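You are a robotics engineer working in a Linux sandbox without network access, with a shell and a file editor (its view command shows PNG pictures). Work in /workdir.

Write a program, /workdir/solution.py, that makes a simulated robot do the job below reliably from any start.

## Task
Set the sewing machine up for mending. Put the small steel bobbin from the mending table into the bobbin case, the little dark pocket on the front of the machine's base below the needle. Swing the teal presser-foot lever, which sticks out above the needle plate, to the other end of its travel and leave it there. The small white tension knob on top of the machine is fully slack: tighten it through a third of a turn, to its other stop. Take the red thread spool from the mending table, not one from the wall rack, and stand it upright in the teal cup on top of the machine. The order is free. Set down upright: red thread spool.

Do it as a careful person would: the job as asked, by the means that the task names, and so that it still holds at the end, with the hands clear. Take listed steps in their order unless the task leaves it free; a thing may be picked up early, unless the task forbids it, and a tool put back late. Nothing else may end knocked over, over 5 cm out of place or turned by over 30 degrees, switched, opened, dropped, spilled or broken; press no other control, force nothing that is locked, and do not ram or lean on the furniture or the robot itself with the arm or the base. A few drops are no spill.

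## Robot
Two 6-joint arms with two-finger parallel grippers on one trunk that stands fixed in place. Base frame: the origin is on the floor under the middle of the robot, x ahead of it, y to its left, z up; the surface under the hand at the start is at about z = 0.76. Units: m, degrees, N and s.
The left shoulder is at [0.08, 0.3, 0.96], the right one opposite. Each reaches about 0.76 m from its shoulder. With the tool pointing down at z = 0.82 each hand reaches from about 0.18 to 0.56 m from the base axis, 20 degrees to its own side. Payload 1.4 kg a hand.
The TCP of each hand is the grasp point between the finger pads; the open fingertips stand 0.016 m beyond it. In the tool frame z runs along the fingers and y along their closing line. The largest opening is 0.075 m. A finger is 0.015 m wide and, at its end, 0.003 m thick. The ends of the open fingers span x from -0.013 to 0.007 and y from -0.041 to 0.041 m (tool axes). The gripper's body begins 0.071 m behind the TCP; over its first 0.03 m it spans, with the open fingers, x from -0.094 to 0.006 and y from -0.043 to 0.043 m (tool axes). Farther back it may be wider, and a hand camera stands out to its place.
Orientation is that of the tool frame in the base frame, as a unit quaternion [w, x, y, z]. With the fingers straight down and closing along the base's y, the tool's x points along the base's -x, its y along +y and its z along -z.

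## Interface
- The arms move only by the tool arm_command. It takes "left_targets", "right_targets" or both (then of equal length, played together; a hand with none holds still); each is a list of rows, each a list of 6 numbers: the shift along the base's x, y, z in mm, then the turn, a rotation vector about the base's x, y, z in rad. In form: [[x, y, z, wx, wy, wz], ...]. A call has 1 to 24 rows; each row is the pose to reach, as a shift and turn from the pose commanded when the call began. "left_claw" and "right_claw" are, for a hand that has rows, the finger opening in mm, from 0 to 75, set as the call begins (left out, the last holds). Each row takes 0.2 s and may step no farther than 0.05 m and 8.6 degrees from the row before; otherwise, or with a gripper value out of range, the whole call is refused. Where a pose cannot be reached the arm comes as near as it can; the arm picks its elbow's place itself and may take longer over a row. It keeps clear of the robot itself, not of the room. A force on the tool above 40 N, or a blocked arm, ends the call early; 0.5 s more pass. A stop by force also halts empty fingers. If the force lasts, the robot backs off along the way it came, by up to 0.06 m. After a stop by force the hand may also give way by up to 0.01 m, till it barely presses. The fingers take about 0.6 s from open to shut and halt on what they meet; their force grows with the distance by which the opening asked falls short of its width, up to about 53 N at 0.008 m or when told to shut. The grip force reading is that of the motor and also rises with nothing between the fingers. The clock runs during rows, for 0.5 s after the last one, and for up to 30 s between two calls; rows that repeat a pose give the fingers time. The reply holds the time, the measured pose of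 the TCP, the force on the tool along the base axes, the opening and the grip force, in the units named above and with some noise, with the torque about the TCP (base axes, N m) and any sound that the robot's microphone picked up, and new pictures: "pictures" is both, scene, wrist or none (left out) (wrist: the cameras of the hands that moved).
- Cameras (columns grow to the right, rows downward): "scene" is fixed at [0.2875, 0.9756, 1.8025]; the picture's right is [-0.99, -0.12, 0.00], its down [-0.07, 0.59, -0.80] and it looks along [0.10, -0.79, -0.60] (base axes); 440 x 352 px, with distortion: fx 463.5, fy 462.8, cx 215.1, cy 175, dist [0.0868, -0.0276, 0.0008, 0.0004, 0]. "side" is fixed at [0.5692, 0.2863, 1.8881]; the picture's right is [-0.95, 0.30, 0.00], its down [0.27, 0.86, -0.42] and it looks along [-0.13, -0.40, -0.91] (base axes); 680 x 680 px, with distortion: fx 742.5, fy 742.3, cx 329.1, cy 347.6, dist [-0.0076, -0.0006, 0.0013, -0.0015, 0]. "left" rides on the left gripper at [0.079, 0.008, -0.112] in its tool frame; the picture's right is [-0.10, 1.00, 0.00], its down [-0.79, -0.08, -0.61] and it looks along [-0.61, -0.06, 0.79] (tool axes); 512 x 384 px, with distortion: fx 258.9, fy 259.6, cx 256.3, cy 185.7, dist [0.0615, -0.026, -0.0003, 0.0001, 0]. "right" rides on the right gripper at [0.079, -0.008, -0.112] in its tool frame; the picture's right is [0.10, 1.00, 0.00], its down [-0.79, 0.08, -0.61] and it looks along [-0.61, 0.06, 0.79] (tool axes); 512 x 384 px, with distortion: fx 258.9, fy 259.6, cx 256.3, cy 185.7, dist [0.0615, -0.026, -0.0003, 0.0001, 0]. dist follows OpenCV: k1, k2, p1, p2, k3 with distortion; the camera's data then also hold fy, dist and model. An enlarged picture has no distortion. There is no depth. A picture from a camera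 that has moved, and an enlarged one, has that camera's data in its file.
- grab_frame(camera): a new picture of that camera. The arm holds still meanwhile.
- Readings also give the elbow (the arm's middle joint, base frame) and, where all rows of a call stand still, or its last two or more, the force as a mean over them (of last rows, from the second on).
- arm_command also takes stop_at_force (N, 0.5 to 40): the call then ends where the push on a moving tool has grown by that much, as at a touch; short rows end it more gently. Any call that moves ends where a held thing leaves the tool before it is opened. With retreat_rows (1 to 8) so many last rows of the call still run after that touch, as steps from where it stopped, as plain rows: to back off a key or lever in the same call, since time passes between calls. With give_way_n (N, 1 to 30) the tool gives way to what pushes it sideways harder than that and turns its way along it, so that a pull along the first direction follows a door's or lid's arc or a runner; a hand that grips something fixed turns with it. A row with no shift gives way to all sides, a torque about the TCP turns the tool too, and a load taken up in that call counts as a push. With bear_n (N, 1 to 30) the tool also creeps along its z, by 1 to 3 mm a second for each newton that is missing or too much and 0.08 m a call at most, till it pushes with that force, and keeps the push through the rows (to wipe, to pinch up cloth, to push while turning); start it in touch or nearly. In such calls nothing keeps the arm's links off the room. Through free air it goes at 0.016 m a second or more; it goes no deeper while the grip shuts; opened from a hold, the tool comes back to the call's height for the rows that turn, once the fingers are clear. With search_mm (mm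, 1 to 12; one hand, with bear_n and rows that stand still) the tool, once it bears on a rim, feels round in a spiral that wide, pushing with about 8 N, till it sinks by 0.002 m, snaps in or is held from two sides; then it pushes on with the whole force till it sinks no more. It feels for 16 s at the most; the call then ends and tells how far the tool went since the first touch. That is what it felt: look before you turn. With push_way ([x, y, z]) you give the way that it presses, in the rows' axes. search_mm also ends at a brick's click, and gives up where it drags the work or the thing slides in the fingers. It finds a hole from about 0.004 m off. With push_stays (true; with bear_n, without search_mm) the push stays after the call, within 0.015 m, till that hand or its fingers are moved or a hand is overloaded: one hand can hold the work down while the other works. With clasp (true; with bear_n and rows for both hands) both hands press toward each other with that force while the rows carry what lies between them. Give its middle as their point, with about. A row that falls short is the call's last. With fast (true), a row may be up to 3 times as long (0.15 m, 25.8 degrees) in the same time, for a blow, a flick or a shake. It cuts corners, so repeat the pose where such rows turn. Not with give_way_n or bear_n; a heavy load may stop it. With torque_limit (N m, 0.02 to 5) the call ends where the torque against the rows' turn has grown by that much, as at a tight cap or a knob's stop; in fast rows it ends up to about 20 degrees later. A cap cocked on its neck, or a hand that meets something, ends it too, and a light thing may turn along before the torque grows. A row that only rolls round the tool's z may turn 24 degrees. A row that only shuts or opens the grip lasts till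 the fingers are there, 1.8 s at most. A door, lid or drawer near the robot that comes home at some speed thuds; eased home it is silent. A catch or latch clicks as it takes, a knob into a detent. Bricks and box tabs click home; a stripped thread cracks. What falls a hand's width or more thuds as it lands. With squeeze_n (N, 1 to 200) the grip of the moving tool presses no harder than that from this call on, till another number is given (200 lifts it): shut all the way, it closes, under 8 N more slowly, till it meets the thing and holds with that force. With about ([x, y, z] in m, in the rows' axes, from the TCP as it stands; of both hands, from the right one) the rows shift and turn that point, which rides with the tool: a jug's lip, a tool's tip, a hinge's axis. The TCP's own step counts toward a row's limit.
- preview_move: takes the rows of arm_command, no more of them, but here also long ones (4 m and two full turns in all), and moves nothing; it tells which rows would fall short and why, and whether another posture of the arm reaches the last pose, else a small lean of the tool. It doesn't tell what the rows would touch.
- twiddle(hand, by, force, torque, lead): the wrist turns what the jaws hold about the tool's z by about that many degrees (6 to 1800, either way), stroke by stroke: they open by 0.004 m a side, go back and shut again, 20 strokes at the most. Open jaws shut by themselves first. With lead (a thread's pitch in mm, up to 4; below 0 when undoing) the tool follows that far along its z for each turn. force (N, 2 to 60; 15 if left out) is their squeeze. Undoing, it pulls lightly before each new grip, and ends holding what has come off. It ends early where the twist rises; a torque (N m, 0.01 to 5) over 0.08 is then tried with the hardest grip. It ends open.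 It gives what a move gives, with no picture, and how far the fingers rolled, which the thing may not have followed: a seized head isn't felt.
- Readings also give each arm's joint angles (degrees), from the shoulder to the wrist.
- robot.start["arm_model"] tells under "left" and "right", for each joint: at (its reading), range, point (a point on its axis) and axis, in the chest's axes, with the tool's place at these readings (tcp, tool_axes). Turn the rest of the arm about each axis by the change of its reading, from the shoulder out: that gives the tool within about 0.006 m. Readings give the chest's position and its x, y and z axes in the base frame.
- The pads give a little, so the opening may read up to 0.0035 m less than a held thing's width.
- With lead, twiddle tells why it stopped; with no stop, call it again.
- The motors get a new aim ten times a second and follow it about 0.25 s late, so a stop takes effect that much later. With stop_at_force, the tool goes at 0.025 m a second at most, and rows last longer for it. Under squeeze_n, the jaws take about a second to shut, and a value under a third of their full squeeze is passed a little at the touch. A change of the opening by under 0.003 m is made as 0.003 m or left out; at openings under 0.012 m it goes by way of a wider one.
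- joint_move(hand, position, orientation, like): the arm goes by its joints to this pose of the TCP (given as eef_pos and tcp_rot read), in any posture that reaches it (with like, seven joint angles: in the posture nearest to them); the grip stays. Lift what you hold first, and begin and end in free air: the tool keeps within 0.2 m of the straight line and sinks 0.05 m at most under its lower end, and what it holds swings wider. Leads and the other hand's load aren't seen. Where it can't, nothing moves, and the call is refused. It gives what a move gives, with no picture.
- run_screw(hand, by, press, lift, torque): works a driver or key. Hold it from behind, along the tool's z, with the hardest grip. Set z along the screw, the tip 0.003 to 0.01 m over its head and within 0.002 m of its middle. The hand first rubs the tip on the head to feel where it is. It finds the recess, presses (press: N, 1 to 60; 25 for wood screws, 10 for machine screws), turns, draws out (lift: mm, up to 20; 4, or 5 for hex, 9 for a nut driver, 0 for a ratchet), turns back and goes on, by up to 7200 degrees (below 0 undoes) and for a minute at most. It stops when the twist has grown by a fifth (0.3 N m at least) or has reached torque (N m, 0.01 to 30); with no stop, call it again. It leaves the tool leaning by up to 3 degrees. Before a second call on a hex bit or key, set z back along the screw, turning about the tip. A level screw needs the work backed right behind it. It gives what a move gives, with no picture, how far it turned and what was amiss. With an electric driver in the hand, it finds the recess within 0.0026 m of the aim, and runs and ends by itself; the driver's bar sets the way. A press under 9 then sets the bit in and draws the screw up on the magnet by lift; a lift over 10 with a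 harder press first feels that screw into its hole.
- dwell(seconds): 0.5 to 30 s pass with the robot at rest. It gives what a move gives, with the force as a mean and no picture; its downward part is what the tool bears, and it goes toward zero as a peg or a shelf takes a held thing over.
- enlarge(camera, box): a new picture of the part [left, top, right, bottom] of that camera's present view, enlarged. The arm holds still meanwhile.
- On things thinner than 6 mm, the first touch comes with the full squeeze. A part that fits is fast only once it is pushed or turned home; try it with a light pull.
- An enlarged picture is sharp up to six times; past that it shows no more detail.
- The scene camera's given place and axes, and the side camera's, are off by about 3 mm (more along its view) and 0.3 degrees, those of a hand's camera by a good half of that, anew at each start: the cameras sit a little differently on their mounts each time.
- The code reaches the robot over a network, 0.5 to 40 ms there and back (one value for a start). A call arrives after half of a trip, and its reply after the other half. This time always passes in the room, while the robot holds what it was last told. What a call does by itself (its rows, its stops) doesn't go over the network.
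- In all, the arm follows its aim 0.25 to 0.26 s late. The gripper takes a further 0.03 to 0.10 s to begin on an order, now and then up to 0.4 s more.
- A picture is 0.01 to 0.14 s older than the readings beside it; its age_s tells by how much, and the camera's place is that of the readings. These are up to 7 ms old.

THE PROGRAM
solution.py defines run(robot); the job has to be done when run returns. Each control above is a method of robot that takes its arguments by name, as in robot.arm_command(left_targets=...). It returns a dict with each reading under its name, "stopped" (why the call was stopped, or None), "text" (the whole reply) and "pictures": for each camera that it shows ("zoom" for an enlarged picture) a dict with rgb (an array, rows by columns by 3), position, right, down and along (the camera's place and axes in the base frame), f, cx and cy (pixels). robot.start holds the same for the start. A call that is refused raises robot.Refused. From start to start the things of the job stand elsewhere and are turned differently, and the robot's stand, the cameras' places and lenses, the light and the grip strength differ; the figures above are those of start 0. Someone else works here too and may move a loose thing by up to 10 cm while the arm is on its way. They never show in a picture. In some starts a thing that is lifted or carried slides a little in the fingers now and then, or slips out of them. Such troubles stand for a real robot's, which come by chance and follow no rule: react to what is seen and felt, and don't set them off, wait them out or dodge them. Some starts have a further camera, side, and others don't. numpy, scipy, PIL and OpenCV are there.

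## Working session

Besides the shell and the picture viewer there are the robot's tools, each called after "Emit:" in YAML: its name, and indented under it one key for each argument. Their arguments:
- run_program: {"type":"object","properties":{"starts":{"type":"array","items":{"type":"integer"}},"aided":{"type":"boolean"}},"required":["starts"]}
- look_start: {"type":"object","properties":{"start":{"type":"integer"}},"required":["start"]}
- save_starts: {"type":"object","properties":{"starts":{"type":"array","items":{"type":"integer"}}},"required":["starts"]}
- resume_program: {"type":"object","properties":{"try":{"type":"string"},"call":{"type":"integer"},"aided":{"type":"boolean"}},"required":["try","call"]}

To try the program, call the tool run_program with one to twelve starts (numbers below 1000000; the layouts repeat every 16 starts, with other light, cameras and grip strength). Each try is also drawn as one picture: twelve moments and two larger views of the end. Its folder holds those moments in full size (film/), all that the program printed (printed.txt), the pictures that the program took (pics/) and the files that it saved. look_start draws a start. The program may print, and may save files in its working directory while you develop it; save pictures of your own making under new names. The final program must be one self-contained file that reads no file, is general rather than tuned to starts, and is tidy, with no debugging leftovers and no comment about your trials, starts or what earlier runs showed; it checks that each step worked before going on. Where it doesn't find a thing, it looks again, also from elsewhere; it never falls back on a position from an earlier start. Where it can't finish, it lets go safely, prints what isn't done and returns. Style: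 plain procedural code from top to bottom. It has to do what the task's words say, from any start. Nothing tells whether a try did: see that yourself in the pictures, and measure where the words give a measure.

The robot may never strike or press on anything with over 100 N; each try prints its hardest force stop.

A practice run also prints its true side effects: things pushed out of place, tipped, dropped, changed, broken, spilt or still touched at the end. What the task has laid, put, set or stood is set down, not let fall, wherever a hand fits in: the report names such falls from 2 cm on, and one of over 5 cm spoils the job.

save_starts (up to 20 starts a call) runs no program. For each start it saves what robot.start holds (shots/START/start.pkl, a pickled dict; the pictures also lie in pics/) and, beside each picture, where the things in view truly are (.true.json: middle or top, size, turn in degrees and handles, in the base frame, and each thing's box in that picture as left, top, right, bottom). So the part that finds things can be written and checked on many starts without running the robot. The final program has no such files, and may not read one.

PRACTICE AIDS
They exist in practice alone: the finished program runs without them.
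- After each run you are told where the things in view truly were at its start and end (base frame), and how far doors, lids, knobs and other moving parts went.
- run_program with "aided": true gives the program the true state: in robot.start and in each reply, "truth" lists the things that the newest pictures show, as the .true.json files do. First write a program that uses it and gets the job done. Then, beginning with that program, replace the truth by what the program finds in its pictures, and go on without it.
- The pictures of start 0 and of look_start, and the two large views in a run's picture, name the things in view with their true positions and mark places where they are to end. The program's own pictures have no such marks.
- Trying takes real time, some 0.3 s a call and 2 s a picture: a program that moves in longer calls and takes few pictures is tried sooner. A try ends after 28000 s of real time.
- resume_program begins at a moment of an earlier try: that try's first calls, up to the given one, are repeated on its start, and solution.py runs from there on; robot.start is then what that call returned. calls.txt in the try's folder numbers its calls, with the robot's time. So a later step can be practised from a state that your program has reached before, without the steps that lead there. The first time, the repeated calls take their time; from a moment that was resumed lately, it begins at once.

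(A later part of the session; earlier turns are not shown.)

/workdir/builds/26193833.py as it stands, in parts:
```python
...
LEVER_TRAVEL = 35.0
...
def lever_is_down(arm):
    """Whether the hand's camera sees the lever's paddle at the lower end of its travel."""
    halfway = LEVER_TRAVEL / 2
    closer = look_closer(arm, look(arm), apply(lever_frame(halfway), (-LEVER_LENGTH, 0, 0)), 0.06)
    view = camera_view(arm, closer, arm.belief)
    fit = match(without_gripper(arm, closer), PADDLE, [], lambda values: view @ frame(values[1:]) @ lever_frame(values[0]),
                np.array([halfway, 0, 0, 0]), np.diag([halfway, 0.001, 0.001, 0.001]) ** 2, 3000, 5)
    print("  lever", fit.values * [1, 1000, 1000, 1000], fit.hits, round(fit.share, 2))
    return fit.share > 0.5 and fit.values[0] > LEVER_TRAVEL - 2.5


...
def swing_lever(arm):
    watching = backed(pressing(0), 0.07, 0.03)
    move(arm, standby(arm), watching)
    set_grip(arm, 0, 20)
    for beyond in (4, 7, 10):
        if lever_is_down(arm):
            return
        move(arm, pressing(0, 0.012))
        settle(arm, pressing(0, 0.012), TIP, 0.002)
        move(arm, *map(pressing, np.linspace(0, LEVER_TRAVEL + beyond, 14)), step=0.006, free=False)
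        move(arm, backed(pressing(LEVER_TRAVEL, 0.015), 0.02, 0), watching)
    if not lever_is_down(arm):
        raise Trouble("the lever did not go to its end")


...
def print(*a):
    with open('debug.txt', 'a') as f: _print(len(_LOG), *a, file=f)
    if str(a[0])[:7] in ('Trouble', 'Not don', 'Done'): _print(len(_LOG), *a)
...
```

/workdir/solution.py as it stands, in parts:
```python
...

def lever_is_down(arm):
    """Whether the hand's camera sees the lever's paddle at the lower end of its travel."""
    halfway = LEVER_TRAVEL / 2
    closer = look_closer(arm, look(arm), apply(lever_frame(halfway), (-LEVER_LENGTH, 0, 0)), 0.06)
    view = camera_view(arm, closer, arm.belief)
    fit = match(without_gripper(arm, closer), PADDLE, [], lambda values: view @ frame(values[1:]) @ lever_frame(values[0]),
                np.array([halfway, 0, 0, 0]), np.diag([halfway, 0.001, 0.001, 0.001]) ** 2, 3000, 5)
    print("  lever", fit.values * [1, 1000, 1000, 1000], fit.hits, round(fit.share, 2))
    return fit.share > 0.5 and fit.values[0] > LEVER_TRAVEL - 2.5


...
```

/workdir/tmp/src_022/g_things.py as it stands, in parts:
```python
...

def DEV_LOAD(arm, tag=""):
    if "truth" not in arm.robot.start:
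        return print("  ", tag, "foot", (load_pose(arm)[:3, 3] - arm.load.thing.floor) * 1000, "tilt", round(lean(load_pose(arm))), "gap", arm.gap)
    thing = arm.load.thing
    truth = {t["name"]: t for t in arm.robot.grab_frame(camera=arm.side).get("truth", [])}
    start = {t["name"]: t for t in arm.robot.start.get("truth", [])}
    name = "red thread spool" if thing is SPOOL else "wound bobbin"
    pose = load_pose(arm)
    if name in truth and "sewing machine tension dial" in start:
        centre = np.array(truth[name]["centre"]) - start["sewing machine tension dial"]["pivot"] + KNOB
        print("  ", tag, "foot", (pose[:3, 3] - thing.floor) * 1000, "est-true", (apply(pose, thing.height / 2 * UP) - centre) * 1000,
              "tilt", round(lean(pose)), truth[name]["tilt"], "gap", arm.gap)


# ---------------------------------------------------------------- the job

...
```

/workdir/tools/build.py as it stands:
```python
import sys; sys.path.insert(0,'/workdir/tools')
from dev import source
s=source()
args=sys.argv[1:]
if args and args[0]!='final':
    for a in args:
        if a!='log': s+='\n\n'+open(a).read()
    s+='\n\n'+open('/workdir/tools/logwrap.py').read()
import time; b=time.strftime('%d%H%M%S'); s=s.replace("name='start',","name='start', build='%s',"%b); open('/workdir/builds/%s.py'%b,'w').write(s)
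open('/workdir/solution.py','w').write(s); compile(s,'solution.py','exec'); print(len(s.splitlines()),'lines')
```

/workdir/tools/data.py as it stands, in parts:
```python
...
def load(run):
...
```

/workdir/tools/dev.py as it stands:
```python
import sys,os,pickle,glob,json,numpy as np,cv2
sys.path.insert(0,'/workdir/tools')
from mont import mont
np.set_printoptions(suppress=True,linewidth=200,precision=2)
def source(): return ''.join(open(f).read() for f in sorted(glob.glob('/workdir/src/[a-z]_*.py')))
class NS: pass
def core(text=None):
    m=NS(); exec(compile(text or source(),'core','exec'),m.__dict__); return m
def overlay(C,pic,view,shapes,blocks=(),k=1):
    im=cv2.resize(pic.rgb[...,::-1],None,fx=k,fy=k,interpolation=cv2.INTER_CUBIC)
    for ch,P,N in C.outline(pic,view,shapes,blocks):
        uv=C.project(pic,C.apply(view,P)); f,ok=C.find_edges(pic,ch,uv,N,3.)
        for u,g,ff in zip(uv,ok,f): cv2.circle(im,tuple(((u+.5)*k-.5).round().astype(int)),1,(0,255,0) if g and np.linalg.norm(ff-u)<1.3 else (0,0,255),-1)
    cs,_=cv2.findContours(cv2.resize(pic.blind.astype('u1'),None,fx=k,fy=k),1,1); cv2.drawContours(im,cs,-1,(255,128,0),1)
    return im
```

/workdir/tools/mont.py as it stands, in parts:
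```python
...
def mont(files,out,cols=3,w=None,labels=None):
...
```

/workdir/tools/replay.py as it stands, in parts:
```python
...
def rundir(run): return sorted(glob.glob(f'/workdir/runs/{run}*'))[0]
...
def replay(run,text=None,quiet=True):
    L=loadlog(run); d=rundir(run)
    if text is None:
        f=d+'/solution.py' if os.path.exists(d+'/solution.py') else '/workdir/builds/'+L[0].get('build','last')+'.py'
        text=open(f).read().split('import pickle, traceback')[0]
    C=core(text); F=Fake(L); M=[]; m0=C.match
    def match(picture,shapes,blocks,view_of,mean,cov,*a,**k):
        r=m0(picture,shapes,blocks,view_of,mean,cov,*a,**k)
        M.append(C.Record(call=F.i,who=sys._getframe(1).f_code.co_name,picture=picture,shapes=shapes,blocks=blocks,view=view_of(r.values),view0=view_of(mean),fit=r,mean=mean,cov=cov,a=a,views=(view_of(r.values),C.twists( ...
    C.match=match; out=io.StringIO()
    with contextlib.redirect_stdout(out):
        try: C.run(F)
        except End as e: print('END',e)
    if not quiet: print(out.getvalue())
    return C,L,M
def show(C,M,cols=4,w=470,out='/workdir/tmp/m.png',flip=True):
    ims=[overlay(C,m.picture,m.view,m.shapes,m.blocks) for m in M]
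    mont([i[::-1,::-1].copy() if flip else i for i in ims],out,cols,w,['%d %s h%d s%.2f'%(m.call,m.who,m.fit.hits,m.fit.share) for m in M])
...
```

Emit:
run_program:
  starts: [111,337,20,31]

```text
start 111: the program ran to its end; ended at 271 s after 203 calls; force stops 0; side effects: none; picture: runs/027_start111/film.png
truly, at the start (base frame, m): wound bobbin middle [0.544, -0.015, 0.766], turned -169.0 degrees; sewing machine bobbin case top [0.593, 0.046, 0.792], turned -90.0 degrees; sewing machine foot lever middle [0.639, 0.002, 0.948], turned to 0.0 degrees (shut 0.0, open 35.0); sewing machine tension dial middle [0.708, -0.04, 1.06], turned to 0.0 degrees (shut 0.0, open 120.0); red thread spool middle [0.497, -0.018, 0.787], turned -66.0 degrees; sewing machine spool cup top [0.718, -0.19, 1.052], turned -90.0 degrees; blue thread spool middle [0.498, -0.35, 0.787], turned 0.0 degrees; denim patch middle [0.497, 0.243, 0.761], its own corners [[0.538, 0.166, 0.761], [0.563, 0.292, 0.761], [0.458, 0.319, 0.761], [0.434, 0.193, 0.761]], 100% lying open; white thread spool middle [0.508, -0.39, 0.787], turned 0.0 degrees; sewing machine power switch middle [0.606, -0.25, 0.796], turned to -0.0 degrees (shut 0.0, open 20.0); sewing machine stitch dial middle [0.631, -0.225, 0.9], turned to 0.0 degrees (shut 0.0, open 120.0); bobbin winder button middle [0.61, -0.52, 0.797], slid to -0.0 (shut 0.0, open 0.003); bobbin winder spindle middle [0.65, -0.48, 0.8], turned to -0.0 degrees (shut 0.0, open 360.0); sewing machine hand wheel middle [0.708, -0.302, 1.0], turned to -0.0 degrees (shut 0.0, open 360.0); bobbin winder middle [0.638, -0.52, 0.788], turned -90.0 degrees; sewing machine middle [0.683, -0.1, 0.916], turned -90.0 degrees
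truly, at the end (base frame, m): wound bobbin middle [0.593, 0.046, 0.8], turned 175.0 degrees; sewing machine bobbin case top [0.593, 0.046, 0.792], turned -90.0 degrees; sewing machine foot lever middle [0.65, 0.002, 0.914], turned to 35.0 degrees (shut 0.0, open 35.0); sewing machine tension dial middle [0.708, -0.04, 1.06], turned to 120.0 degrees (shut 0.0, open 120.0); red thread spool middle [0.721, -0.189, 1.081], turned -72.0 degrees; sewing machine spool cup top [0.718, -0.19, 1.052], turned -90.0 degrees; blue thread spool middle [0.498, -0.35, 0.787], turned 0.0 degrees; white thread spool middle [0.508, -0.39, 0.787], turned 0.0 degrees; denim patch middle [0.497, 0.243, 0.761], its own corners [[0.538, 0.166, 0.761], [0.563, 0.292, 0.761], [0.458, 0.319, 0.761], [0.434, 0.193, 0.761]], 100% lying open; sewing machine stitch dial middle [0.631, -0.225, 0.9], turned to 0.0 degrees (shut 0.0, open 120.0); sewing machine power switch middle [0.606, -0.25, 0.796], turned to -0.0 degrees (shut 0.0, open 20.0); sewing machine hand wheel middle [0.708, -0.302, 1.0], turned to -0.0 degrees (shut 0.0, open 360.0); bobbin winder button middle [0.61, -0.52, 0.797], slid to -0.0 (shut 0.0, open 0.003); bobbin winder spindle middle [0.65, -0.48, 0.8], turned to -0.0 degrees (shut 0.0, open 360.0); sewing machine start button middle [0.654, 0.048, 0.94], slid to -0.0 (shut 0.0, open 0.003); sewing machine middle [0.683, -0.1, 0.916], turned -90.0 degrees
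truly, parts that move: sewing machine foot lever turns from 0 (shut) to 35 (open) degrees: 0 at the start, 0 to 35 on the way, 35 at the end; sewing machine tension dial turns from 0 (shut) to 120 (open) degrees: 0 at the start, 0 to 120 on the way, 120 at the end; sewing machine power switch turns from 0 (shut) to 20 (open) degrees: -0 at the start, -0 to -0 on the way, -0 at the end; sewing machine stitch dial turns from 0 (shut) to 120 (open) degrees: 0 at the start, 0 to 0 on the way, 0 at the end; bobbin winder button slides from 0 (shut) to 3 (open) mm: -0 at the start, -0 to -0 on the way, -0 at the end; bobbin winder spindle turns from 0 (shut) to 360 (open) degrees: -0 at the start, -0 to -0 on the way, -0 at the end; sewing machine hand wheel turns from 0 (shut) to 360 (open) degrees: -0 at the start, -0 to -0 on the way, -0 at the end; sewing machine needle bar slides from 0 (shut) to 24 (open) mm: -0 at the start, -0 to -0 on the way, -0 at the end

start 337: the program ran to its end; ended at 254 s after 191 calls; force stops 0; side effects: none; picture: runs/027_start337/film.png
truly, at the start (base frame, m): wound bobbin middle [0.411, 0.042, 0.766], turned -140.0 degrees; sewing machine bobbin case top [0.543, 0.046, 0.792], turned -90.0 degrees; sewing machine foot lever middle [0.589, 0.002, 0.948], turned to 0.0 degrees (shut 0.0, open 35.0); sewing machine tension dial middle [0.658, -0.04, 1.06], turned to 0.0 degrees (shut 0.0, open 120.0); red thread spool middle [0.447, -0.216, 0.787], turned 126.0 degrees; sewing machine spool cup top [0.668, -0.19, 1.052], turned -90.0 degrees; blue thread spool middle [0.448, -0.35, 0.787], turned 0.0 degrees; white thread spool middle [0.458, -0.39, 0.787], turned 0.0 degrees; denim patch middle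 [0.447, 0.243, 0.761], its own corners [[0.488, 0.166, 0.761], [0.513, 0.292, 0.761], [0.408, 0.319, 0.761], [0.384, 0.193, 0.761]], 100% lying open; sewing machine power switch middle [0.556, -0.25, 0.796], turned to -0.0 degrees (shut 0.0, open 20.0); sewing machine stitch dial middle [0.581, -0.225, 0.9], turned to 0.0 degrees (shut 0.0, open 120.0); bobbin winder spindle middle [0.6, -0.48, 0.8], turned to -0.0 degrees (shut 0.0, open 360.0); bobbin winder button middle [0.56, -0.52, 0.797], slid to -0.0 (shut 0.0, open 0.003); sewing machine hand wheel middle [0.658, -0.302, 1.0], turned to -0.0 degrees (shut 0.0, open 360.0); bobbin winder middle [0.588, -0.52, 0.788], turned -90.0 degrees; sewing machine middle [0.633, -0.1, 0.916], turned -90.0 degrees
truly, at the end (base frame, m): wound bobbin middle [0.542, 0.047, 0.8], turned -110.0 degrees; sewing machine bobbin case top [0.543, 0.046, 0.792], turned -90.0 degrees; sewing machine foot lever middle [0.6, 0.002, 0.914], turned to 35.0 degrees (shut 0.0, open 35.0); sewing machine tension dial middle [0.658, -0.04, 1.06], turned to 120.0 degrees (shut 0.0, open 120.0); red thread spool middle [0.669, -0.191, 1.081], turned -154.0 degrees; sewing machine spool cup top [0.668, -0.19, 1.052], turned -90.0 degrees; blue thread spool middle [0.448, -0.35, 0.787], turned 0.0 degrees; white thread spool middle [0.458, -0.39, 0.787], turned 0.0 degrees; denim patch middle [0.447, 0.243, 0.761], its own corners [[0.488, 0.166, 0.761], [0.513, 0.292, 0.761], [0.408, 0.319, 0.761], [0.384, 0.193, 0.761]], 100% lying open; sewing machine stitch dial middle [0.581, -0.225, 0.9], turned to 0.0 degrees (shut 0.0, open 120.0); sewing machine power switch middle [0.556, -0.25, 0.796], turned to -0.0 degrees (shut 0.0, open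 20.0); sewing machine hand wheel middle [0.658, -0.302, 1.0], turned to -0.0 degrees (shut 0.0, open 360.0); bobbin winder button middle [0.56, -0.52, 0.797], slid to -0.0 (shut 0.0, open 0.003); bobbin winder spindle middle [0.6, -0.48, 0.8], turned to -0.0 degrees (shut 0.0, open 360.0); sewing machine start button middle [0.604, 0.048, 0.94], slid to -0.0 (shut 0.0, open 0.003); sewing machine middle [0.633, -0.1, 0.916], turned -90.0 degrees
truly, parts that move: sewing machine foot lever turns from 0 (shut) to 35 (open) degrees: 0 at the start, 0 to 35 on the way, 35 at the end; sewing machine tension dial turns from 0 (shut) to 120 (open) degrees: 0 at the start, 0 to 120 on the way, 120 at the end; sewing machine power switch turns from 0 (shut) to 20 (open) degrees: -0 at the start, -0 to -0 on the way, -0 at the end; sewing machine stitch dial turns from 0 (shut) to 120 (open) degrees: 0 at the start, 0 to 0 on the way, 0 at the end; bobbin winder spindle turns from 0 (shut) to 360 (open) degrees: -0 at the start, -0 to -0 on the way, -0 at the end; bobbin winder button slides from 0 (shut) to 3 (open) mm: -0 at the start, -0 to -0 on the way, -0 at the end; sewing machine hand wheel turns from 0 (shut) to 360 (open) degrees: -0 at the start, -0 to -0 on the way, -0 at the end; sewing machine start button slides from 0 (shut) to 3 (open) mm: -0 at the start, -0 to -0 on the way, -0 at the end
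68 Trouble: the red spool is no longer where it was

start 20: the program ran to its end; ended at 253 s after 201 calls; force stops 0; side effects: none; picture: runs/027_start20/film.png
truly, at the start (base frame, m): wound bobbin middle [0.468, -0.094, 0.766], turned -4.0 degrees; sewing machine bobbin case top [0.543, 0.046, 0.792], turned -90.0 degrees; sewing machine foot lever middle [0.589, 0.002, 0.948], turned to 0.0 degrees (shut 0.0, open 35.0); sewing machine tension dial middle [0.658, -0.04, 1.06], turned to 0.0 degrees (shut 0.0, open 120.0); red thread spool middle [0.463, -0.252, 0.787], turned 27.0 degrees; sewing machine spool cup top [0.668, -0.19, 1.052], turned -90.0 degrees; blue thread spool middle [0.448, -0.35, 0.787], turned 0.0 degrees; white thread spool middle [0.458, -0.39, 0.787], turned 0.0 degrees; denim patch middle [0.447, 0.243, 0.761], its own corners [[0.488, 0.166, 0.761], [0.513, 0.292, 0.761], [0.408, 0.319, 0.761], [0.384, 0.193, 0.761]], 100% lying open; sewing machine power switch middle [0.556, -0.25, 0.796], turned to -0.0 degrees (shut 0.0, open 20.0); sewing machine stitch dial middle [0.581, -0.225, 0.9], turned to 0.0 degrees (shut 0.0, open 120.0); bobbin winder spindle middle [0.6, -0.48, 0.8], turned to -0.0 degrees (shut 0.0, open 360.0); sewing machine hand wheel middle [0.658, -0.302, 1.0], turned to -0.0 degrees (shut 0.0, open 360.0); bobbin winder button middle [0.56, -0.52, 0.797], slid to -0.0 (shut 0.0, open 0.003); bobbin winder middle [0.588, -0.52, 0.788], turned -90.0 degrees; sewing machine middle [0.633, -0.1, 0.916], turned -90.0 degrees
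truly, at the end (base frame, m): wound bobbin middle [0.543, 0.047, 0.8], turned 41.0 degrees; sewing machine bobbin case top [0.543, 0.046, 0.792], turned -90.0 degrees; sewing machine foot lever middle [0.6, 0.002, 0.914], turned to 35.0 degrees (shut 0.0, open 35.0); sewing machine tension dial middle [0.658, -0.04, 1.06], turned to 120.0 degrees (shut 0.0, open 120.0); red thread spool middle [0.671, -0.191, 1.081], turned 34.0 degrees; sewing machine spool cup top [0.668, -0.19, 1.052], turned -90.0 degrees; blue thread spool middle [0.448, -0.35, 0.787], turned 0.0 degrees; white thread spool middle [0.458, -0.39, 0.787], turned 0.0 degrees; denim patch middle [0.447, 0.243, 0.761], its own corners [[0.488, 0.166, 0.761], [0.513, 0.292, 0.761], [0.408, 0.319, 0.761], [0.384, 0.193, 0.761]], 100% lying open; sewing machine stitch dial middle [0.581, -0.225, 0.9], turned to 0.0 degrees (shut 0.0, open 120.0); sewing machine power switch middle [0.556, -0.25, 0.796], turned to -0.0 degrees (shut 0.0, open 20.0); sewing machine hand wheel middle [0.658, -0.302, 1.0], turned to -0.0 degrees (shut 0.0, open 360.0); bobbin winder button middle [0.56, -0.52, 0.797], slid to -0.0 (shut 0.0, open 0.003); sewing machine start button middle [0.604, 0.048, 0.94], slid to -0.0 (shut 0.0, open 0.003); bobbin winder spindle middle [0.6, -0.48, 0.8], turned to -0.0 degrees (shut 0.0, open 360.0); sewing machine middle [0.633, -0.1, 0.916], turned -90.0 degrees
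truly, parts that move: sewing machine foot lever turns from 0 (shut) to 35 (open) degrees: 0 at the start, 0 to 35 on the way, 35 at the end; sewing machine tension dial turns from 0 (shut) to 120 (open) degrees: 0 at the start, 0 to 120 on the way, 120 at the end; sewing machine power switch turns from 0 (shut) to 20 (open) degrees: -0 at the start, -0 to -0 on the way, -0 at the end; sewing machine stitch dial turns from 0 (shut) to 120 (open) degrees: 0 at the start, 0 to 0 on the way, 0 at the end; bobbin winder spindle turns from 0 (shut) to 360 (open) degrees: -0 at the start, -0 to -0 on the way, -0 at the end; sewing machine hand wheel turns from 0 (shut) to 360 (open) degrees: -0 at the start, -0 to -0 on the way, -0 at the end; bobbin winder button slides from 0 (shut) to 3 (open) mm: -0 at the start, -0 to -0 on the way, -0 at the end; sewing machine start button slides from 0 (shut) to 3 (open) mm: -0 at the start, -0 to -0 on the way, -0 at the end

start 31: the program ran to its end; ended at 272 s after 208 calls; force stops 0; side effects: none; picture: runs/027_start31/film.png
truly, at the start (base frame, m): wound bobbin middle [0.544, -0.015, 0.766], turned -169.0 degrees; sewing machine bobbin case top [0.593, 0.046, 0.792], turned -90.0 degrees; sewing machine foot lever middle [0.639, 0.002, 0.948], turned to 0.0 degrees (shut 0.0, open 35.0); sewing machine tension dial middle [0.708, -0.04, 1.06], turned to 0.0 degrees (shut 0.0, open 120.0); red thread spool middle [0.497, -0.018, 0.787], turned -66.0 degrees; sewing machine spool cup top [0.718, -0.19, 1.052], turned -90.0 degrees; blue thread spool middle [0.498, -0.35, 0.787], turned 0.0 degrees; denim patch middle [0.497, 0.243, 0.761], its own corners [[0.538, 0.166, 0.761], [0.563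, 0.292, 0.761], [0.458, 0.319, 0.761], [0.434, 0.193, 0.761]], 100% lying open; white thread spool middle [0.508, -0.39, 0.787], turned 0.0 degrees; sewing machine power switch middle [0.606, -0.25, 0.796], turned to -0.0 degrees (shut 0.0, open 20.0); sewing machine stitch dial middle [0.631, -0.225, 0.9], turned to 0.0 degrees (shut 0.0, open 120.0); bobbin winder button middle [0.61, -0.52, 0.797], slid to -0.0 (shut 0.0, open 0.003); sewing machine hand wheel middle [0.708, -0.302, 1.0], turned to -0.0 degrees (shut 0.0, open 360.0); bobbin winder middle [0.638, -0.52, 0.788], turned -90.0 degrees; sewing machine middle [0.683, -0.1, 0.916], turned -90.0 degrees; sewing machine start button middle [0.654, 0.048, 0.94], slid to -0.0 (shut 0.0, open 0.003)
truly, at the end (base frame, m): wound bobbin middle [0.593, 0.047, 0.8], turned 176.0 degrees; sewing machine bobbin case top [0.593, 0.046, 0.792], turned -90.0 degrees; sewing machine foot lever middle [0.65, 0.002, 0.914], turned to 35.0 degrees (shut 0.0, open 35.0); sewing machine tension dial middle [0.708, -0.04, 1.06], turned to 120.0 degrees (shut 0.0, open 120.0); red thread spool middle [0.721, -0.19, 1.081], turned -103.0 degrees; sewing machine spool cup top [0.718, -0.19, 1.052], turned -90.0 degrees; blue thread spool middle [0.498, -0.35, 0.787], turned 0.0 degrees; white thread spool middle [0.508, -0.39, 0.787], turned 0.0 degrees; denim patch middle [0.497, 0.243, 0.761], its own corners [[0.538, 0.166, 0.761], [0.563, 0.292, 0.761], [0.458, 0.319, 0.761], [0.434, 0.193, 0.761]], 100% lying open; sewing machine stitch dial middle [0.631, -0.225, 0.9], turned to 0.0 degrees (shut 0.0, open 120.0); sewing machine power switch middle [0.606, -0.25, 0.796], turned to -0.0 degrees (shut 0.0, open 20.0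); sewing machine hand wheel middle [0.708, -0.302, 1.0], turned to 0.0 degrees (shut 0.0, open 360.0); bobbin winder button middle [0.61, -0.52, 0.797], slid to -0.0 (shut 0.0, open 0.003); bobbin winder spindle middle [0.65, -0.48, 0.8], turned to -0.0 degrees (shut 0.0, open 360.0); sewing machine start button middle [0.654, 0.048, 0.94], slid to -0.0 (shut 0.0, open 0.003); sewing machine middle [0.683, -0.1, 0.916], turned -90.0 degrees
truly, parts that move: sewing machine foot lever turns from 0 (shut) to 35 (open) degrees: 0 at the start, 0 to 35 on the way, 35 at the end; sewing machine tension dial turns from 0 (shut) to 120 (open) degrees: 0 at the start, 0 to 120 on the way, 120 at the end; sewing machine power switch turns from 0 (shut) to 20 (open) degrees: -0 at the start, -0 to -0 on the way, -0 at the end; sewing machine stitch dial turns from 0 (shut) to 120 (open) degrees: 0 at the start, 0 to 0 on the way, 0 at the end; bobbin winder button slides from 0 (shut) to 3 (open) mm: -0 at the start, -0 to -0 on the way, -0 at the end; sewing machine hand wheel turns from 0 (shut) to 360 (open) degrees: -0 at the start, -0 to -0 on the way, 0 at the end; sewing machine start button slides from 0 (shut) to 3 (open) mm: -0 at the start, -0 to -0 on the way, -0 at the end; sewing machine needle bar slides from 0 (shut) to 24 (open) mm: -0 at the start, -0 to -0 on the way, -0 at the end
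85 Trouble: the red spool is no longer where it was
```

```bash
cd /workdir && for s in 337 31; do echo == $s; cat runs/027_start$s/debug.txt | cut -c1-150; done; grep -h "lever\|Done\|Not done" runs/027_start111/debug.txt runs/027_start20/debug.txt
```

```text
== 337
8 machine [645.7 -96.2 760.5]
13 machine [645.7 -96.2 760.5]
14 knob right 84 45 -25
28   miss [ 0.  -0.3 -0.5]
29   gap 0.0236 stroke 70
35   pointer side 82.7406 [0.5 1.6] -11.556164463976529
44   miss [-0.2  0.6 -0.6]
45   gap 0.0235 stroke 62.44383553602347
51   pointer side 84.82918 [0.5 1.6] -60.56280060106181
58   candidate right red spool False [-200.1 -115.7    0. ] 119 0.98
60   obstacles [-190. -290.   55.] [-198. -246.   55.] [-238.   136.    11.7] [-200. -250.   55.] [-188. -288.   55.] [-238.   140.    11.7] [-194. -2
60   grasp False 28 (0.025, np.float64(12.83476879616389), 62)
64   track red spool [-201.4 -116.1   -0. ] 86 0.91 0.3
67   track red spool [-201.9 -116.4    0. ] 1 0.01 0.5
68 Trouble: the red spool is no longer where it was
74   candidate right red spool False [-206.3 -204.3    0. ] 120 0.93
76   obstacles [-190. -290.   55.] [-238.   136.    11.7] [-200. -250.   55.] [-188. -288.   55.] [-238.   140.    11.7] [-230.   150.    11.7]
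76   grasp False 6 (np.float64(0.006860215059926954), np.float64(-70.11202783422763), 62)
80   track red spool [-206.9 -206.3    0. ] 89 0.99 0.9
83   track red spool [-206.4 -204.5    0. ] 155 0.93 0.7
86   track red spool [-205.9 -204.     0. ] 151 0.93 0.3
90    gripped foot [-224.  -113.3 -294. ] tilt 0 gap 0.0277
93     load fit [-0.2 -0.3 -1.1 -0.2  0.4  0.2] 76 1.0 0.9
93    lifted foot [-225.3 -113.8 -272.5] tilt 0 gap 0.0277
97     load fit [-0.   0.9 -0.1 -0.2 -0.1  0.3] 53 0.72 1.0
97     load fit wide [ 0.1  0.9 -0.5 -0.2 -0.6  0.4] 52 0.69 1.1
97    near foot [-186.6   -6.8   42.1] tilt 4 gap 0.0277
100     load fit [ 0.2 -0.2  0.   0.  -0.1 -0.1] 56 0.75 0.3
100     load fit wide [ 0.3 -0.2 -0.2  0.  -0.6 -0. ] 54 0.72 0.2
100    near foot [-51.   -8.2  43.8] tilt 4 gap 0.0276
103     load fit [-0.   0.1 -0.2 -0.   0.   0. ] 56 0.74 0.2
103     load fit wide [ 0.1  0.1 -0.6 -0.  -0.3  0. ] 56 0.74 0.1
103    hover foot [ 0.2  0.1 46.1] tilt 5 gap 0.0276
106     load fit [-0.2 -0.1  0.1 -0.  -0.2  0. ] 55 0.74 0.2
106     load fit wide [-0.2 -0.1 -0.2 -0.  -0.9  0.1] 54 0.73 0.2
106    hover foot [-0.6  0.  27.9] tilt 4 gap 0.0276
107    down foot [ 0.4 -1.5  2. ] tilt 4 gap 0.0276
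112   seated [-0.6 -1.1 -0.5  0.3 -0.  -0. ] 87 0.98 0.7
120   lever [ 0.8 -0.  -0.3  0.2] 18 0.56
125   lever [32.2  0.3 -0.1 -0.2] 37 0.88
130   lever [34.5  0.2  0.2 -0.2] 39 0.91
138   candidate left bobbin False [-235.6  142.1    0. ] 89 0.75
138   candidate left bobbin True [-235.3  142.6   -3.7] 30 0.29
138   candidate left bobbin True [-235.9  143.4   28.7] 29 0.28
138   candidate left bobbin True [-234.3  145.5   74.4] 22 0.22
138   candidate left bobbin True [-236.   138.8   85.5] 27 0.26
138   candidate left bobbin True [-235.8  141.1  134.8] 26 0.25
138   candidate left bobbin True [-236.5  141.6  157.8] 24 0.23
140   candidate side bobbin False [-236.8  141.    -0. ] 100 0.89
141   obstacles [-188. -288.   55.] [-182. -280.   55.]
141   grasp False 35 (0.025, np.float64(-36.22474950424673), 48)
145   track bobbin [-237.3  142.5   -0. ] 163 0.81 0.4
148   track bobbin [-237.   142.5   -0. ] 175 0.85 0.7
151   track bobbin [-236.9  141.1   -0. ] 192 0.97 1.1
153    gripped foot [-132.4   -5.6  -34. ] tilt 0 gap 0.0189
156     load fit [-0.7  0.3  0.1 -0.2 -0.4  0.3] 184 0.91 0.8
156    lifted foot [-132.8   -4.5  -14.1] tilt 0 gap 0.0189
160     load fit [ 0.2  0.1  0.2 -0.   0.1  0.1] 169 0.83 0.3
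160    near foot [-77.2   4.4  38.4] tilt 0 gap 0.0189
163     load fit [ 0.  -0.3  0.1 -0.  -0.1  0. ] 171 0.85 0.3
163    near foot [-49.3   1.3  39. ] tilt 0 gap 0.0189
166     load fit [ 0.1  0.  -0.3 -0.   0.1  0. ] 172 0.85 0.2
166    hover foot [-0.4 -0.3 30.1] tilt 1 gap 0.0189
169     load fit [ 0.1 -0.2 -0.1  0.  -0.2 -0. ] 173 0.86 0.3
169    hover foot [-0.3  0.8 17.9] tilt 1 gap 0.0189
170    settled foot [-0.5  0.7 16.5] tilt 1 gap 0.0189
173     load fit [ 0.1  0.2 -0.3  0.  -0.1  0. ] 166 0.81 0.3
173    down foot [-0.2  0.6  8.4] tilt 1 gap 0.0189
178   seated [-0.3  0.8  0.2  0.  -0.4 -0. ] 64 1.0 0.6
187   lever [34.6  0.3  0.2 -0.1] 38 0.88
192 Done: the machine is set up.
== 31
8 machine [695.7 -99.9 763.1]
13 machine [695.7 -99.9 763.1]
14 knob right 84 45 -10
26   miss [-0.4  0.6  1.4]
27   gap 0.0238 stroke 55
33   pointer side 88.43366 [0.5 1.7] 2.08199249374141
44   miss [ 1.  -0.6  0.8]
45   gap 0.0238 stroke 55
51   pointer side 87.96102 [0.5 1.6] -49.94945086773285
61   miss [0.1 0.7 1.3]
62   gap 0.0238 stroke 24.05054913226715
68   pointer side 88.79094 [0.4 1.6] -60.07451491030599
75   candidate right red spool False [-200.3   82.    -0. ] 135 0.96
77   obstacles [-188. -290.   55.] [-198. -248.   55.] [-156.    80.    11.7] [-200. -248.   55.] [-154.    84.    11.7] [-158.    62.    11.7]
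77   grasp False 29 (0.022000000000000002, np.float64(3.0569037965535344), 62)
81   track red spool [-201.5   82.5   -0. ] 102 0.98 0.7
84   track red spool [-200.6   69.    -0. ] 52 0.32 4.8
85 Trouble: the red spool is no longer where it was
91   candidate right red spool False [-161.    48.1   -0. ] 125 0.95
93   obstacles [-198. -246.   55.] [-190. -290.   55.] [-200. -248.   55.] [-154.    86.    11.7]
93   grasp False 29 (0.021, np.float64(67.71993956109623), 62)
97   track red spool [-161.9   49.5   -0. ] 85 0.99 0.7
100   track red spool [-161.4   49.5   -0. ] 136 0.84 0.5
103   track red spool [-161.5   51.4   -0. ] 148 0.94 0.6
105    gripped foot [-180.3  141.  -294. ] tilt 0 gap 0.0271
108     load fit [-0.2 -0.4 -0.   0.1 -0.2 -0.2] 72 0.95 0.6
108    lifted foot [-181.5  142.5 -274.5] tilt 0 gap 0.0271
112     load fit [ 0.6  0.8 -0.6  0.   0.2 -0. ] 77 1.0 1.0
112    near foot [-177.5   -8.7   46.7] tilt 17 gap 0.0271
115     load fit [-0.5 -0.2  0.4  0.1 -0.  -0.1] 73 0.97 0.5
115    near foot [-50.5  -7.4  39.5] tilt 16 gap 0.0271
118     load fit [-0.1 -0.2 -0.   0.1  0.1 -0.1] 74 0.97 0.3
118    hover foot [ 0.4 -0.5 46.1] tilt 16 gap 0.0271
121     load fit [ 0.6  0.2 -0.2 -0.1 -0.1  0.1] 76 0.99 0.5
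121    hover foot [-1.1 -0.9 28.9] tilt 16 gap 0.0271
122    down foot [ 2.7 -0.   1.8] tilt 17 gap 0.0271
127   seated [-1.3  1.8 -1.2 -0.1 -0.2 -0. ] 90 1.0 1.5
135   lever [ 0.9 -0.  -0.3  0.1] 20 0.61
141   lever [34.5  0.   0.3 -0.4] 40 0.93
149   candidate left bobbin False [-152.9   85.2    0. ] 78 0.69
149   candidate left bobbin True [-154.9   86.1  -17.6] 49 0.45
149   candidate left bobbin True [-154.6   86.4   32.3] 34 0.33
149   candidate left bobbin True [-154.5   81.4   67.4] 40 0.37
149   candidate left bobbin True [-155.7   90.2   72.4] 34 0.32
149   candidate left bobbin True [-155.2   85.4  154.2] 47 0.44
149   candidate left bobbin True [-155.1   85.7  159.1] 51 0.47
151   candidate side bobbin False [-153.3   85.1    0. ] 131 0.95
152   obstacles [-200. -248.   55.]
152   grasp False 20 (0.021500000000000002, np.float64(1.9994413039330254), 48)
156   track bobbin [-153.3   84.8   -0. ] 174 0.85 0.5
159   track bobbin [-154.2   83.6   -0. ] 175 0.85 0.6
162   track bobbin [-153.3   83.3   -0. ] 189 0.94 0.6
165    gripped foot [-48.3 -62.7 -34. ] tilt 0 gap 0.0168
168     load fit [ 1.1 -0.1 -0.8  0.  -0.2 -0. ] 176 0.85 0.9
168    lifted foot [-49.7 -58.9 -16.3] tilt 0 gap 0.0168
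172     load fit [-0.2  0.1 -0.7 -0.   0.1  0.1] 172 0.85 0.5
172    near foot [-81.1   3.2  36.5] tilt 0 gap 0.0168
175     load fit [ 0.3 -0.  -0.1 -0.   0.   0. ] 169 0.83 0.2
175    near foot [-50.3   4.1  39.9] tilt 1 gap 0.0168
178     load fit [ 0.4 -0.2 -0.2  0.  -0.1 -0. ] 168 0.82 0.4
178    hover foot [-0.3  0.4 28.9] tilt 0 gap 0.0168
181     load fit [-0.1 -0.  -0.2  0.  -0.1 -0. ] 168 0.82 0.1
181    hover foot [-1.1  0.8 16.3] tilt 0 gap 0.0168
187    settled foot [ 0.6  2.1 16. ] tilt 0 gap 0.0168
190     load fit [ 0.   0.4 -0.   0.1  0.  -0.1] 172 0.84 0.4
190    down foot [0.5 0.7 9.5] tilt 0 gap 0.0168
195   seated [ 0.1  0.9  0.1 -0.  -0.4  0. ] 64 1.0 0.5
204   lever [34.3  0.1  0.2 -0.3] 40 0.93
209 Done: the machine is set up.
128   lever [ 0.7 -0.  -0.3  0.2] 20 0.61
133   lever [34.6  0.   0.3 -0.3] 39 0.91
199   lever [34.4  0.1  0.4 -0.2] 39 0.91
204 Done: the machine is set up.
112   lever [ 0.9 -0.1 -0.5  0.2] 18 0.56
119   lever [34.6 -0.1  0.1 -0.5] 40 0.93
197   lever [34.2  0.1  0.3 -0.3] 40 0.93
202 Done: the machine is set up.
```

```bash
cd /workdir/tools && cat > t46.py <<'E'
from replay import *
ims=[];lab=[]
for run in sys.argv[1:]:
    C,L,M=replay(run,open(rundir(run)+'/solution.py').read().split('import pickle, traceback')[0])
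    for m in M:
        if m.who=='lever_is_down' and m.fit.values[0]>20:
            ims.append(overlay(C,m.picture,m.view,m.shapes,m.blocks)[::-1,::-1].copy()); lab.append('%s %d %.1f t=%.1f'%(run[4:],m.call,m.fit.values[0],L[m.call]['reply'].get('time',0)))
    del C,L,M
mont(ims,'/workdir/tmp/m.png',3,560,lab)
E
timeout 550 python3 t46.py 027_start337; cp ../tmp/m.png ../tmp/m1.png; grep -n "^1[12][0-9]" ../runs/027_start337/calls.txt | cut -c1-160 | sed -n 8,22p
```

```text
117:117 161.6 s arm_command
118:118 161.6 s grab_frame
119:119 161.7 s enlarge
120:120 163.2 s arm_command
121:121 166.9 s arm_command
122:122 168.9 s arm_command
123:123 168.9 s grab_frame
124:124 169.1 s enlarge
125:125 170.5 s arm_command
126:126 174.5 s arm_command
127:127 176.4 s arm_command
128:128 176.5 s grab_frame
129:129 176.6 s enlarge
```

View /workdir/tmp/m1.png

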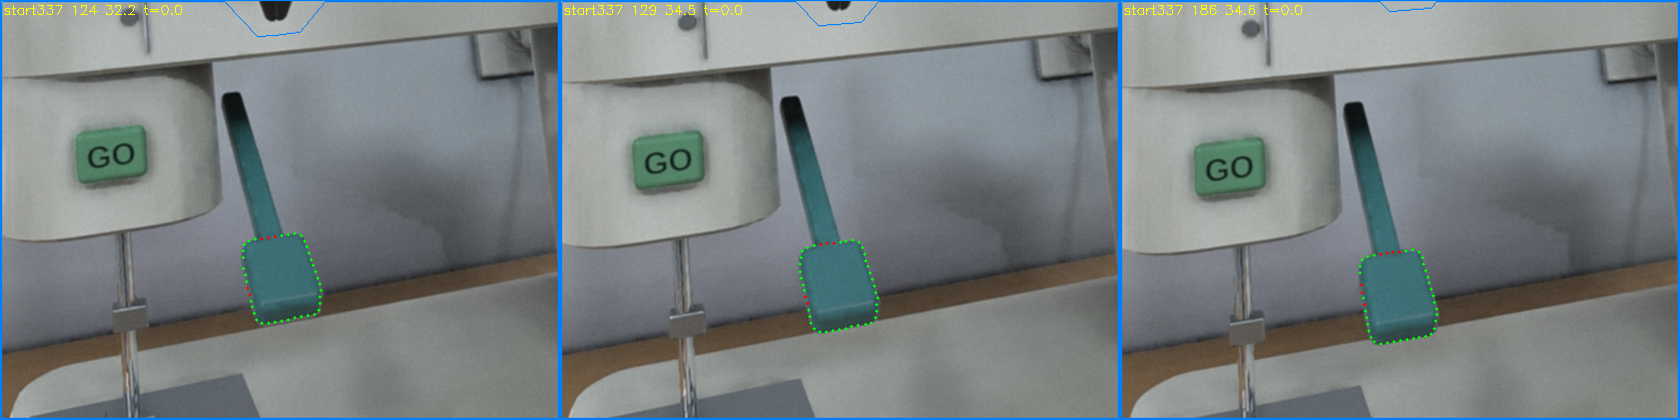

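```bash
cd /workdir/tools && cat > t47.py <<'E'
from replay import *
for run,lo,hi in (('022_start111',122,143),('027_start337',119,130),('022_start107',101,109)):
    L=pickle.load(open(rundir(run)+'/log.pkl','rb'))
    for i in range(lo,hi):
        e=L[i]
        if e['name']=='arm_command': print(run,i,len(e['args']['left_targets']),np.array(e['reply']['left_eef_pos'])*1000,e['reply']['left_force'],e['reply'].get('sound'), [l for l in e['reply']['text'].splitlines() if 'ound' in l or 'lick' in l])
E
timeout 550 python3 t47.py;  timeout 550 python3 t46.py 022_start107
```

```text
022_start111 122 4 [609.4   1.1 982.9] [-3.5, 1.9, 0.5] None []
022_start111 123 3 [610.4   1.9 973.1] [-1.4, 0.4, 0.3] None []
022_start111 124 3 [610.1   0.7 975.9] [4.4, -2.6, -1.3] None []
022_start111 125 3 [610.3   0.4 978.6] [0.2, 0.9, -2.4] None []
022_start111 126 16 [624.6  -1.9 924.9] [-10.5, 4.8, 1.6] None ['heard: click']
022_start111 127 7 [542.5  13.1 995. ] [4.8, -3.3, -0.5] None []
022_start111 130 4 [611.1   3.6 980.8] [-5.7, 4.8, -1.6] None []
022_start111 131 3 [613.1  -1.1 984.2] [-4.1, 3.1, 0.1] None []
022_start111 132 3 [610.3   0.6 980. ] [-2.3, 1.4, -0.1] None []
022_start111 133 16 [623.5  -1.  923.6] [-11.3, 5.4, 2.9] None []
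022_start111 134 7 [543.2  12.3 995.1] [3.9, -2.9, 0.3] None []
022_start111 137 4 [609.7   1.2 981.7] [-6.5, 2.9, -1.1] None []
022_start111 138 17 [626.4  -2.3 925.2] [-13.5, 6.0, 3.9] None []
022_start111 139 7 [542.1  12.9 996.5] [7.5, -5.2, 1.3] None []
022_start111 142 7 [542.9  13.8 996.2] [0.2, 0.0, 0.1] None []
027_start337 120 4 [556.1  -0.6 994.5] [-4.3, 3.3, -1.2] None []
027_start337 121 16 [569.9  -1.3 936.9] [-7.9, 4.6, 2.1] None ['heard: click']
027_start337 122 7 [ 485.1   11.4 1006.3] [-1.7, 2.9, -2.4] None []
027_start337 125 4 [555.9   0.4 994.4] [-3.1, 4.1, 0.1] None []
027_start337 126 17 [568.6  -1.7 934.8] [-10.9, 6.2, 4.1] None []
027_start337 127 7 [ 486.     9.3 1010.2] [3.4, -2.2, 1.3] None []
022_start107 102 4 [513.4 110.9 957.2] [-4.3, 1.3, -1.0] None []
022_start107 103 3 [517.5 107.5 961.6] [-3.5, 2.2, -0.9] None []
022_start107 104 17 [530.2 105.5 904.4] [-8.5, 2.7, 4.3] None ['heard: click']
022_start107 105 7 [447.4 121.5 976.3] [-2.2, 3.1, -2.7] None []
022_start107 108 7 [447.2 121.6 976.6] [0.6, 1.5, -1.5] None []
```

View /workdir/tmp/m.png

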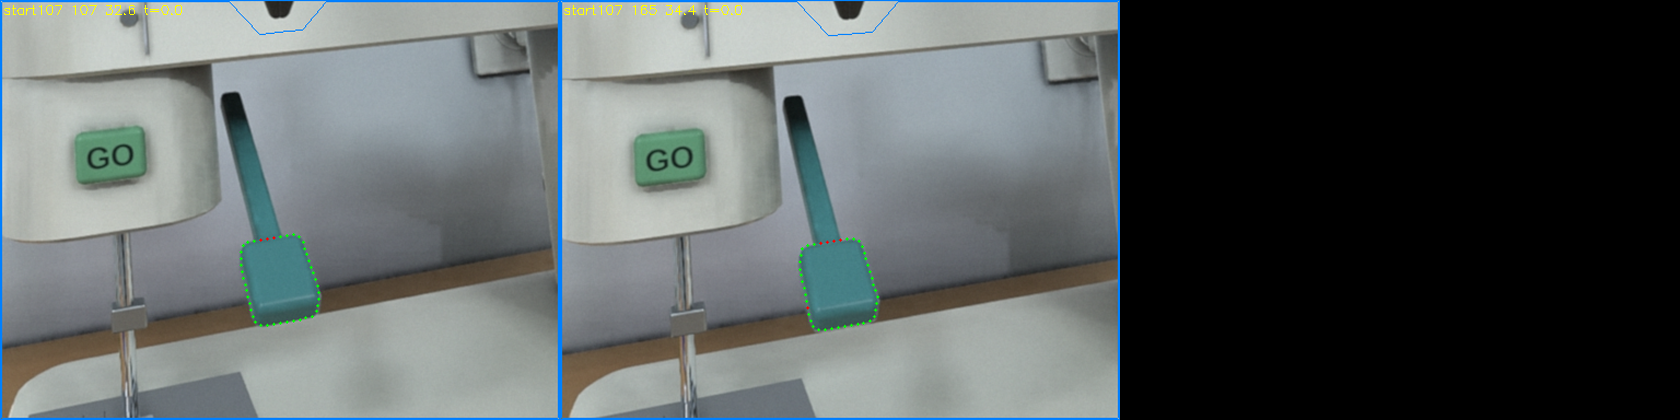

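```bash
cd /workdir && cp -r src tmp/src_027 && python3 - <<'E'
import re,glob
for p in sorted(glob.glob('src/[a-z]_*.py')):
    s=open(p).read()
    if p.endswith('g_things.py'):
        a,b=s.index('def DEV_LOAD'),s.index('# ---------------------------------------------------------------- the job')
        dev=s[a:b]; s=s[:a]+s[b:]
        open('tools/devdefs.py','w').write('def DEV(*a): print(*a)\n\n\n'+dev)
    s=re.sub(r'(?m)^(\s*)print\("( +|machine|knob)',r'\1DEV("\2',s)
    s=s.replace('for beyond in (4, 7, 10):','for beyond in (7, 10, 12):').replace('fit.values[0] > LEVER_TRAVEL - 2.5','fit.values[0] > LEVER_TRAVEL - 2').replace('return fit.share > 0.5 and fit.values[0]','return fit.share > 0.4 and fit.values[0]')
    open(p,'w').write(s)
p='tools/build.py'; s=open(p).read()
s=s.replace("if args and args[0]!='final':\n","if args and args[0]=='final':\n    import re; s=re.sub(r'(?m)^ *DEV.*\\n','',s); assert 'DEV' not in s\nelse:\n    s+='\\n\\n'+open('/workdir/tools/devdefs.py').read()\n")
open(p,'w').write(s)
p='tools/dev.py'; s=open(p).read()
s=s.replace("m=NS(); exec(compile(text or source(),'core','exec'),m.__dict__)","m=NS(); m.DEV=print; m.DEV_LOAD=lambda *a: None; exec(compile(text or source(),'core','exec'),m.__dict__)")
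open(p,'w').write(s)
E
grep -n "print(" src/*.py; python3 tools/build.py final; python3 tools/build.py exp/degrade.py
```

```text
src/g_things.py:307:            print(f"Trouble in withdrawing: {trouble}")
src/g_things.py:319:            print(f"Trouble: {trouble}")
src/g_things.py:338:        print(f"Trouble: {trouble}")
src/g_things.py:340:    print("Not done: " + ", ".join(not_done) if not_done else "Done: the machine is set up.")
1329 lines
1427 lines
```

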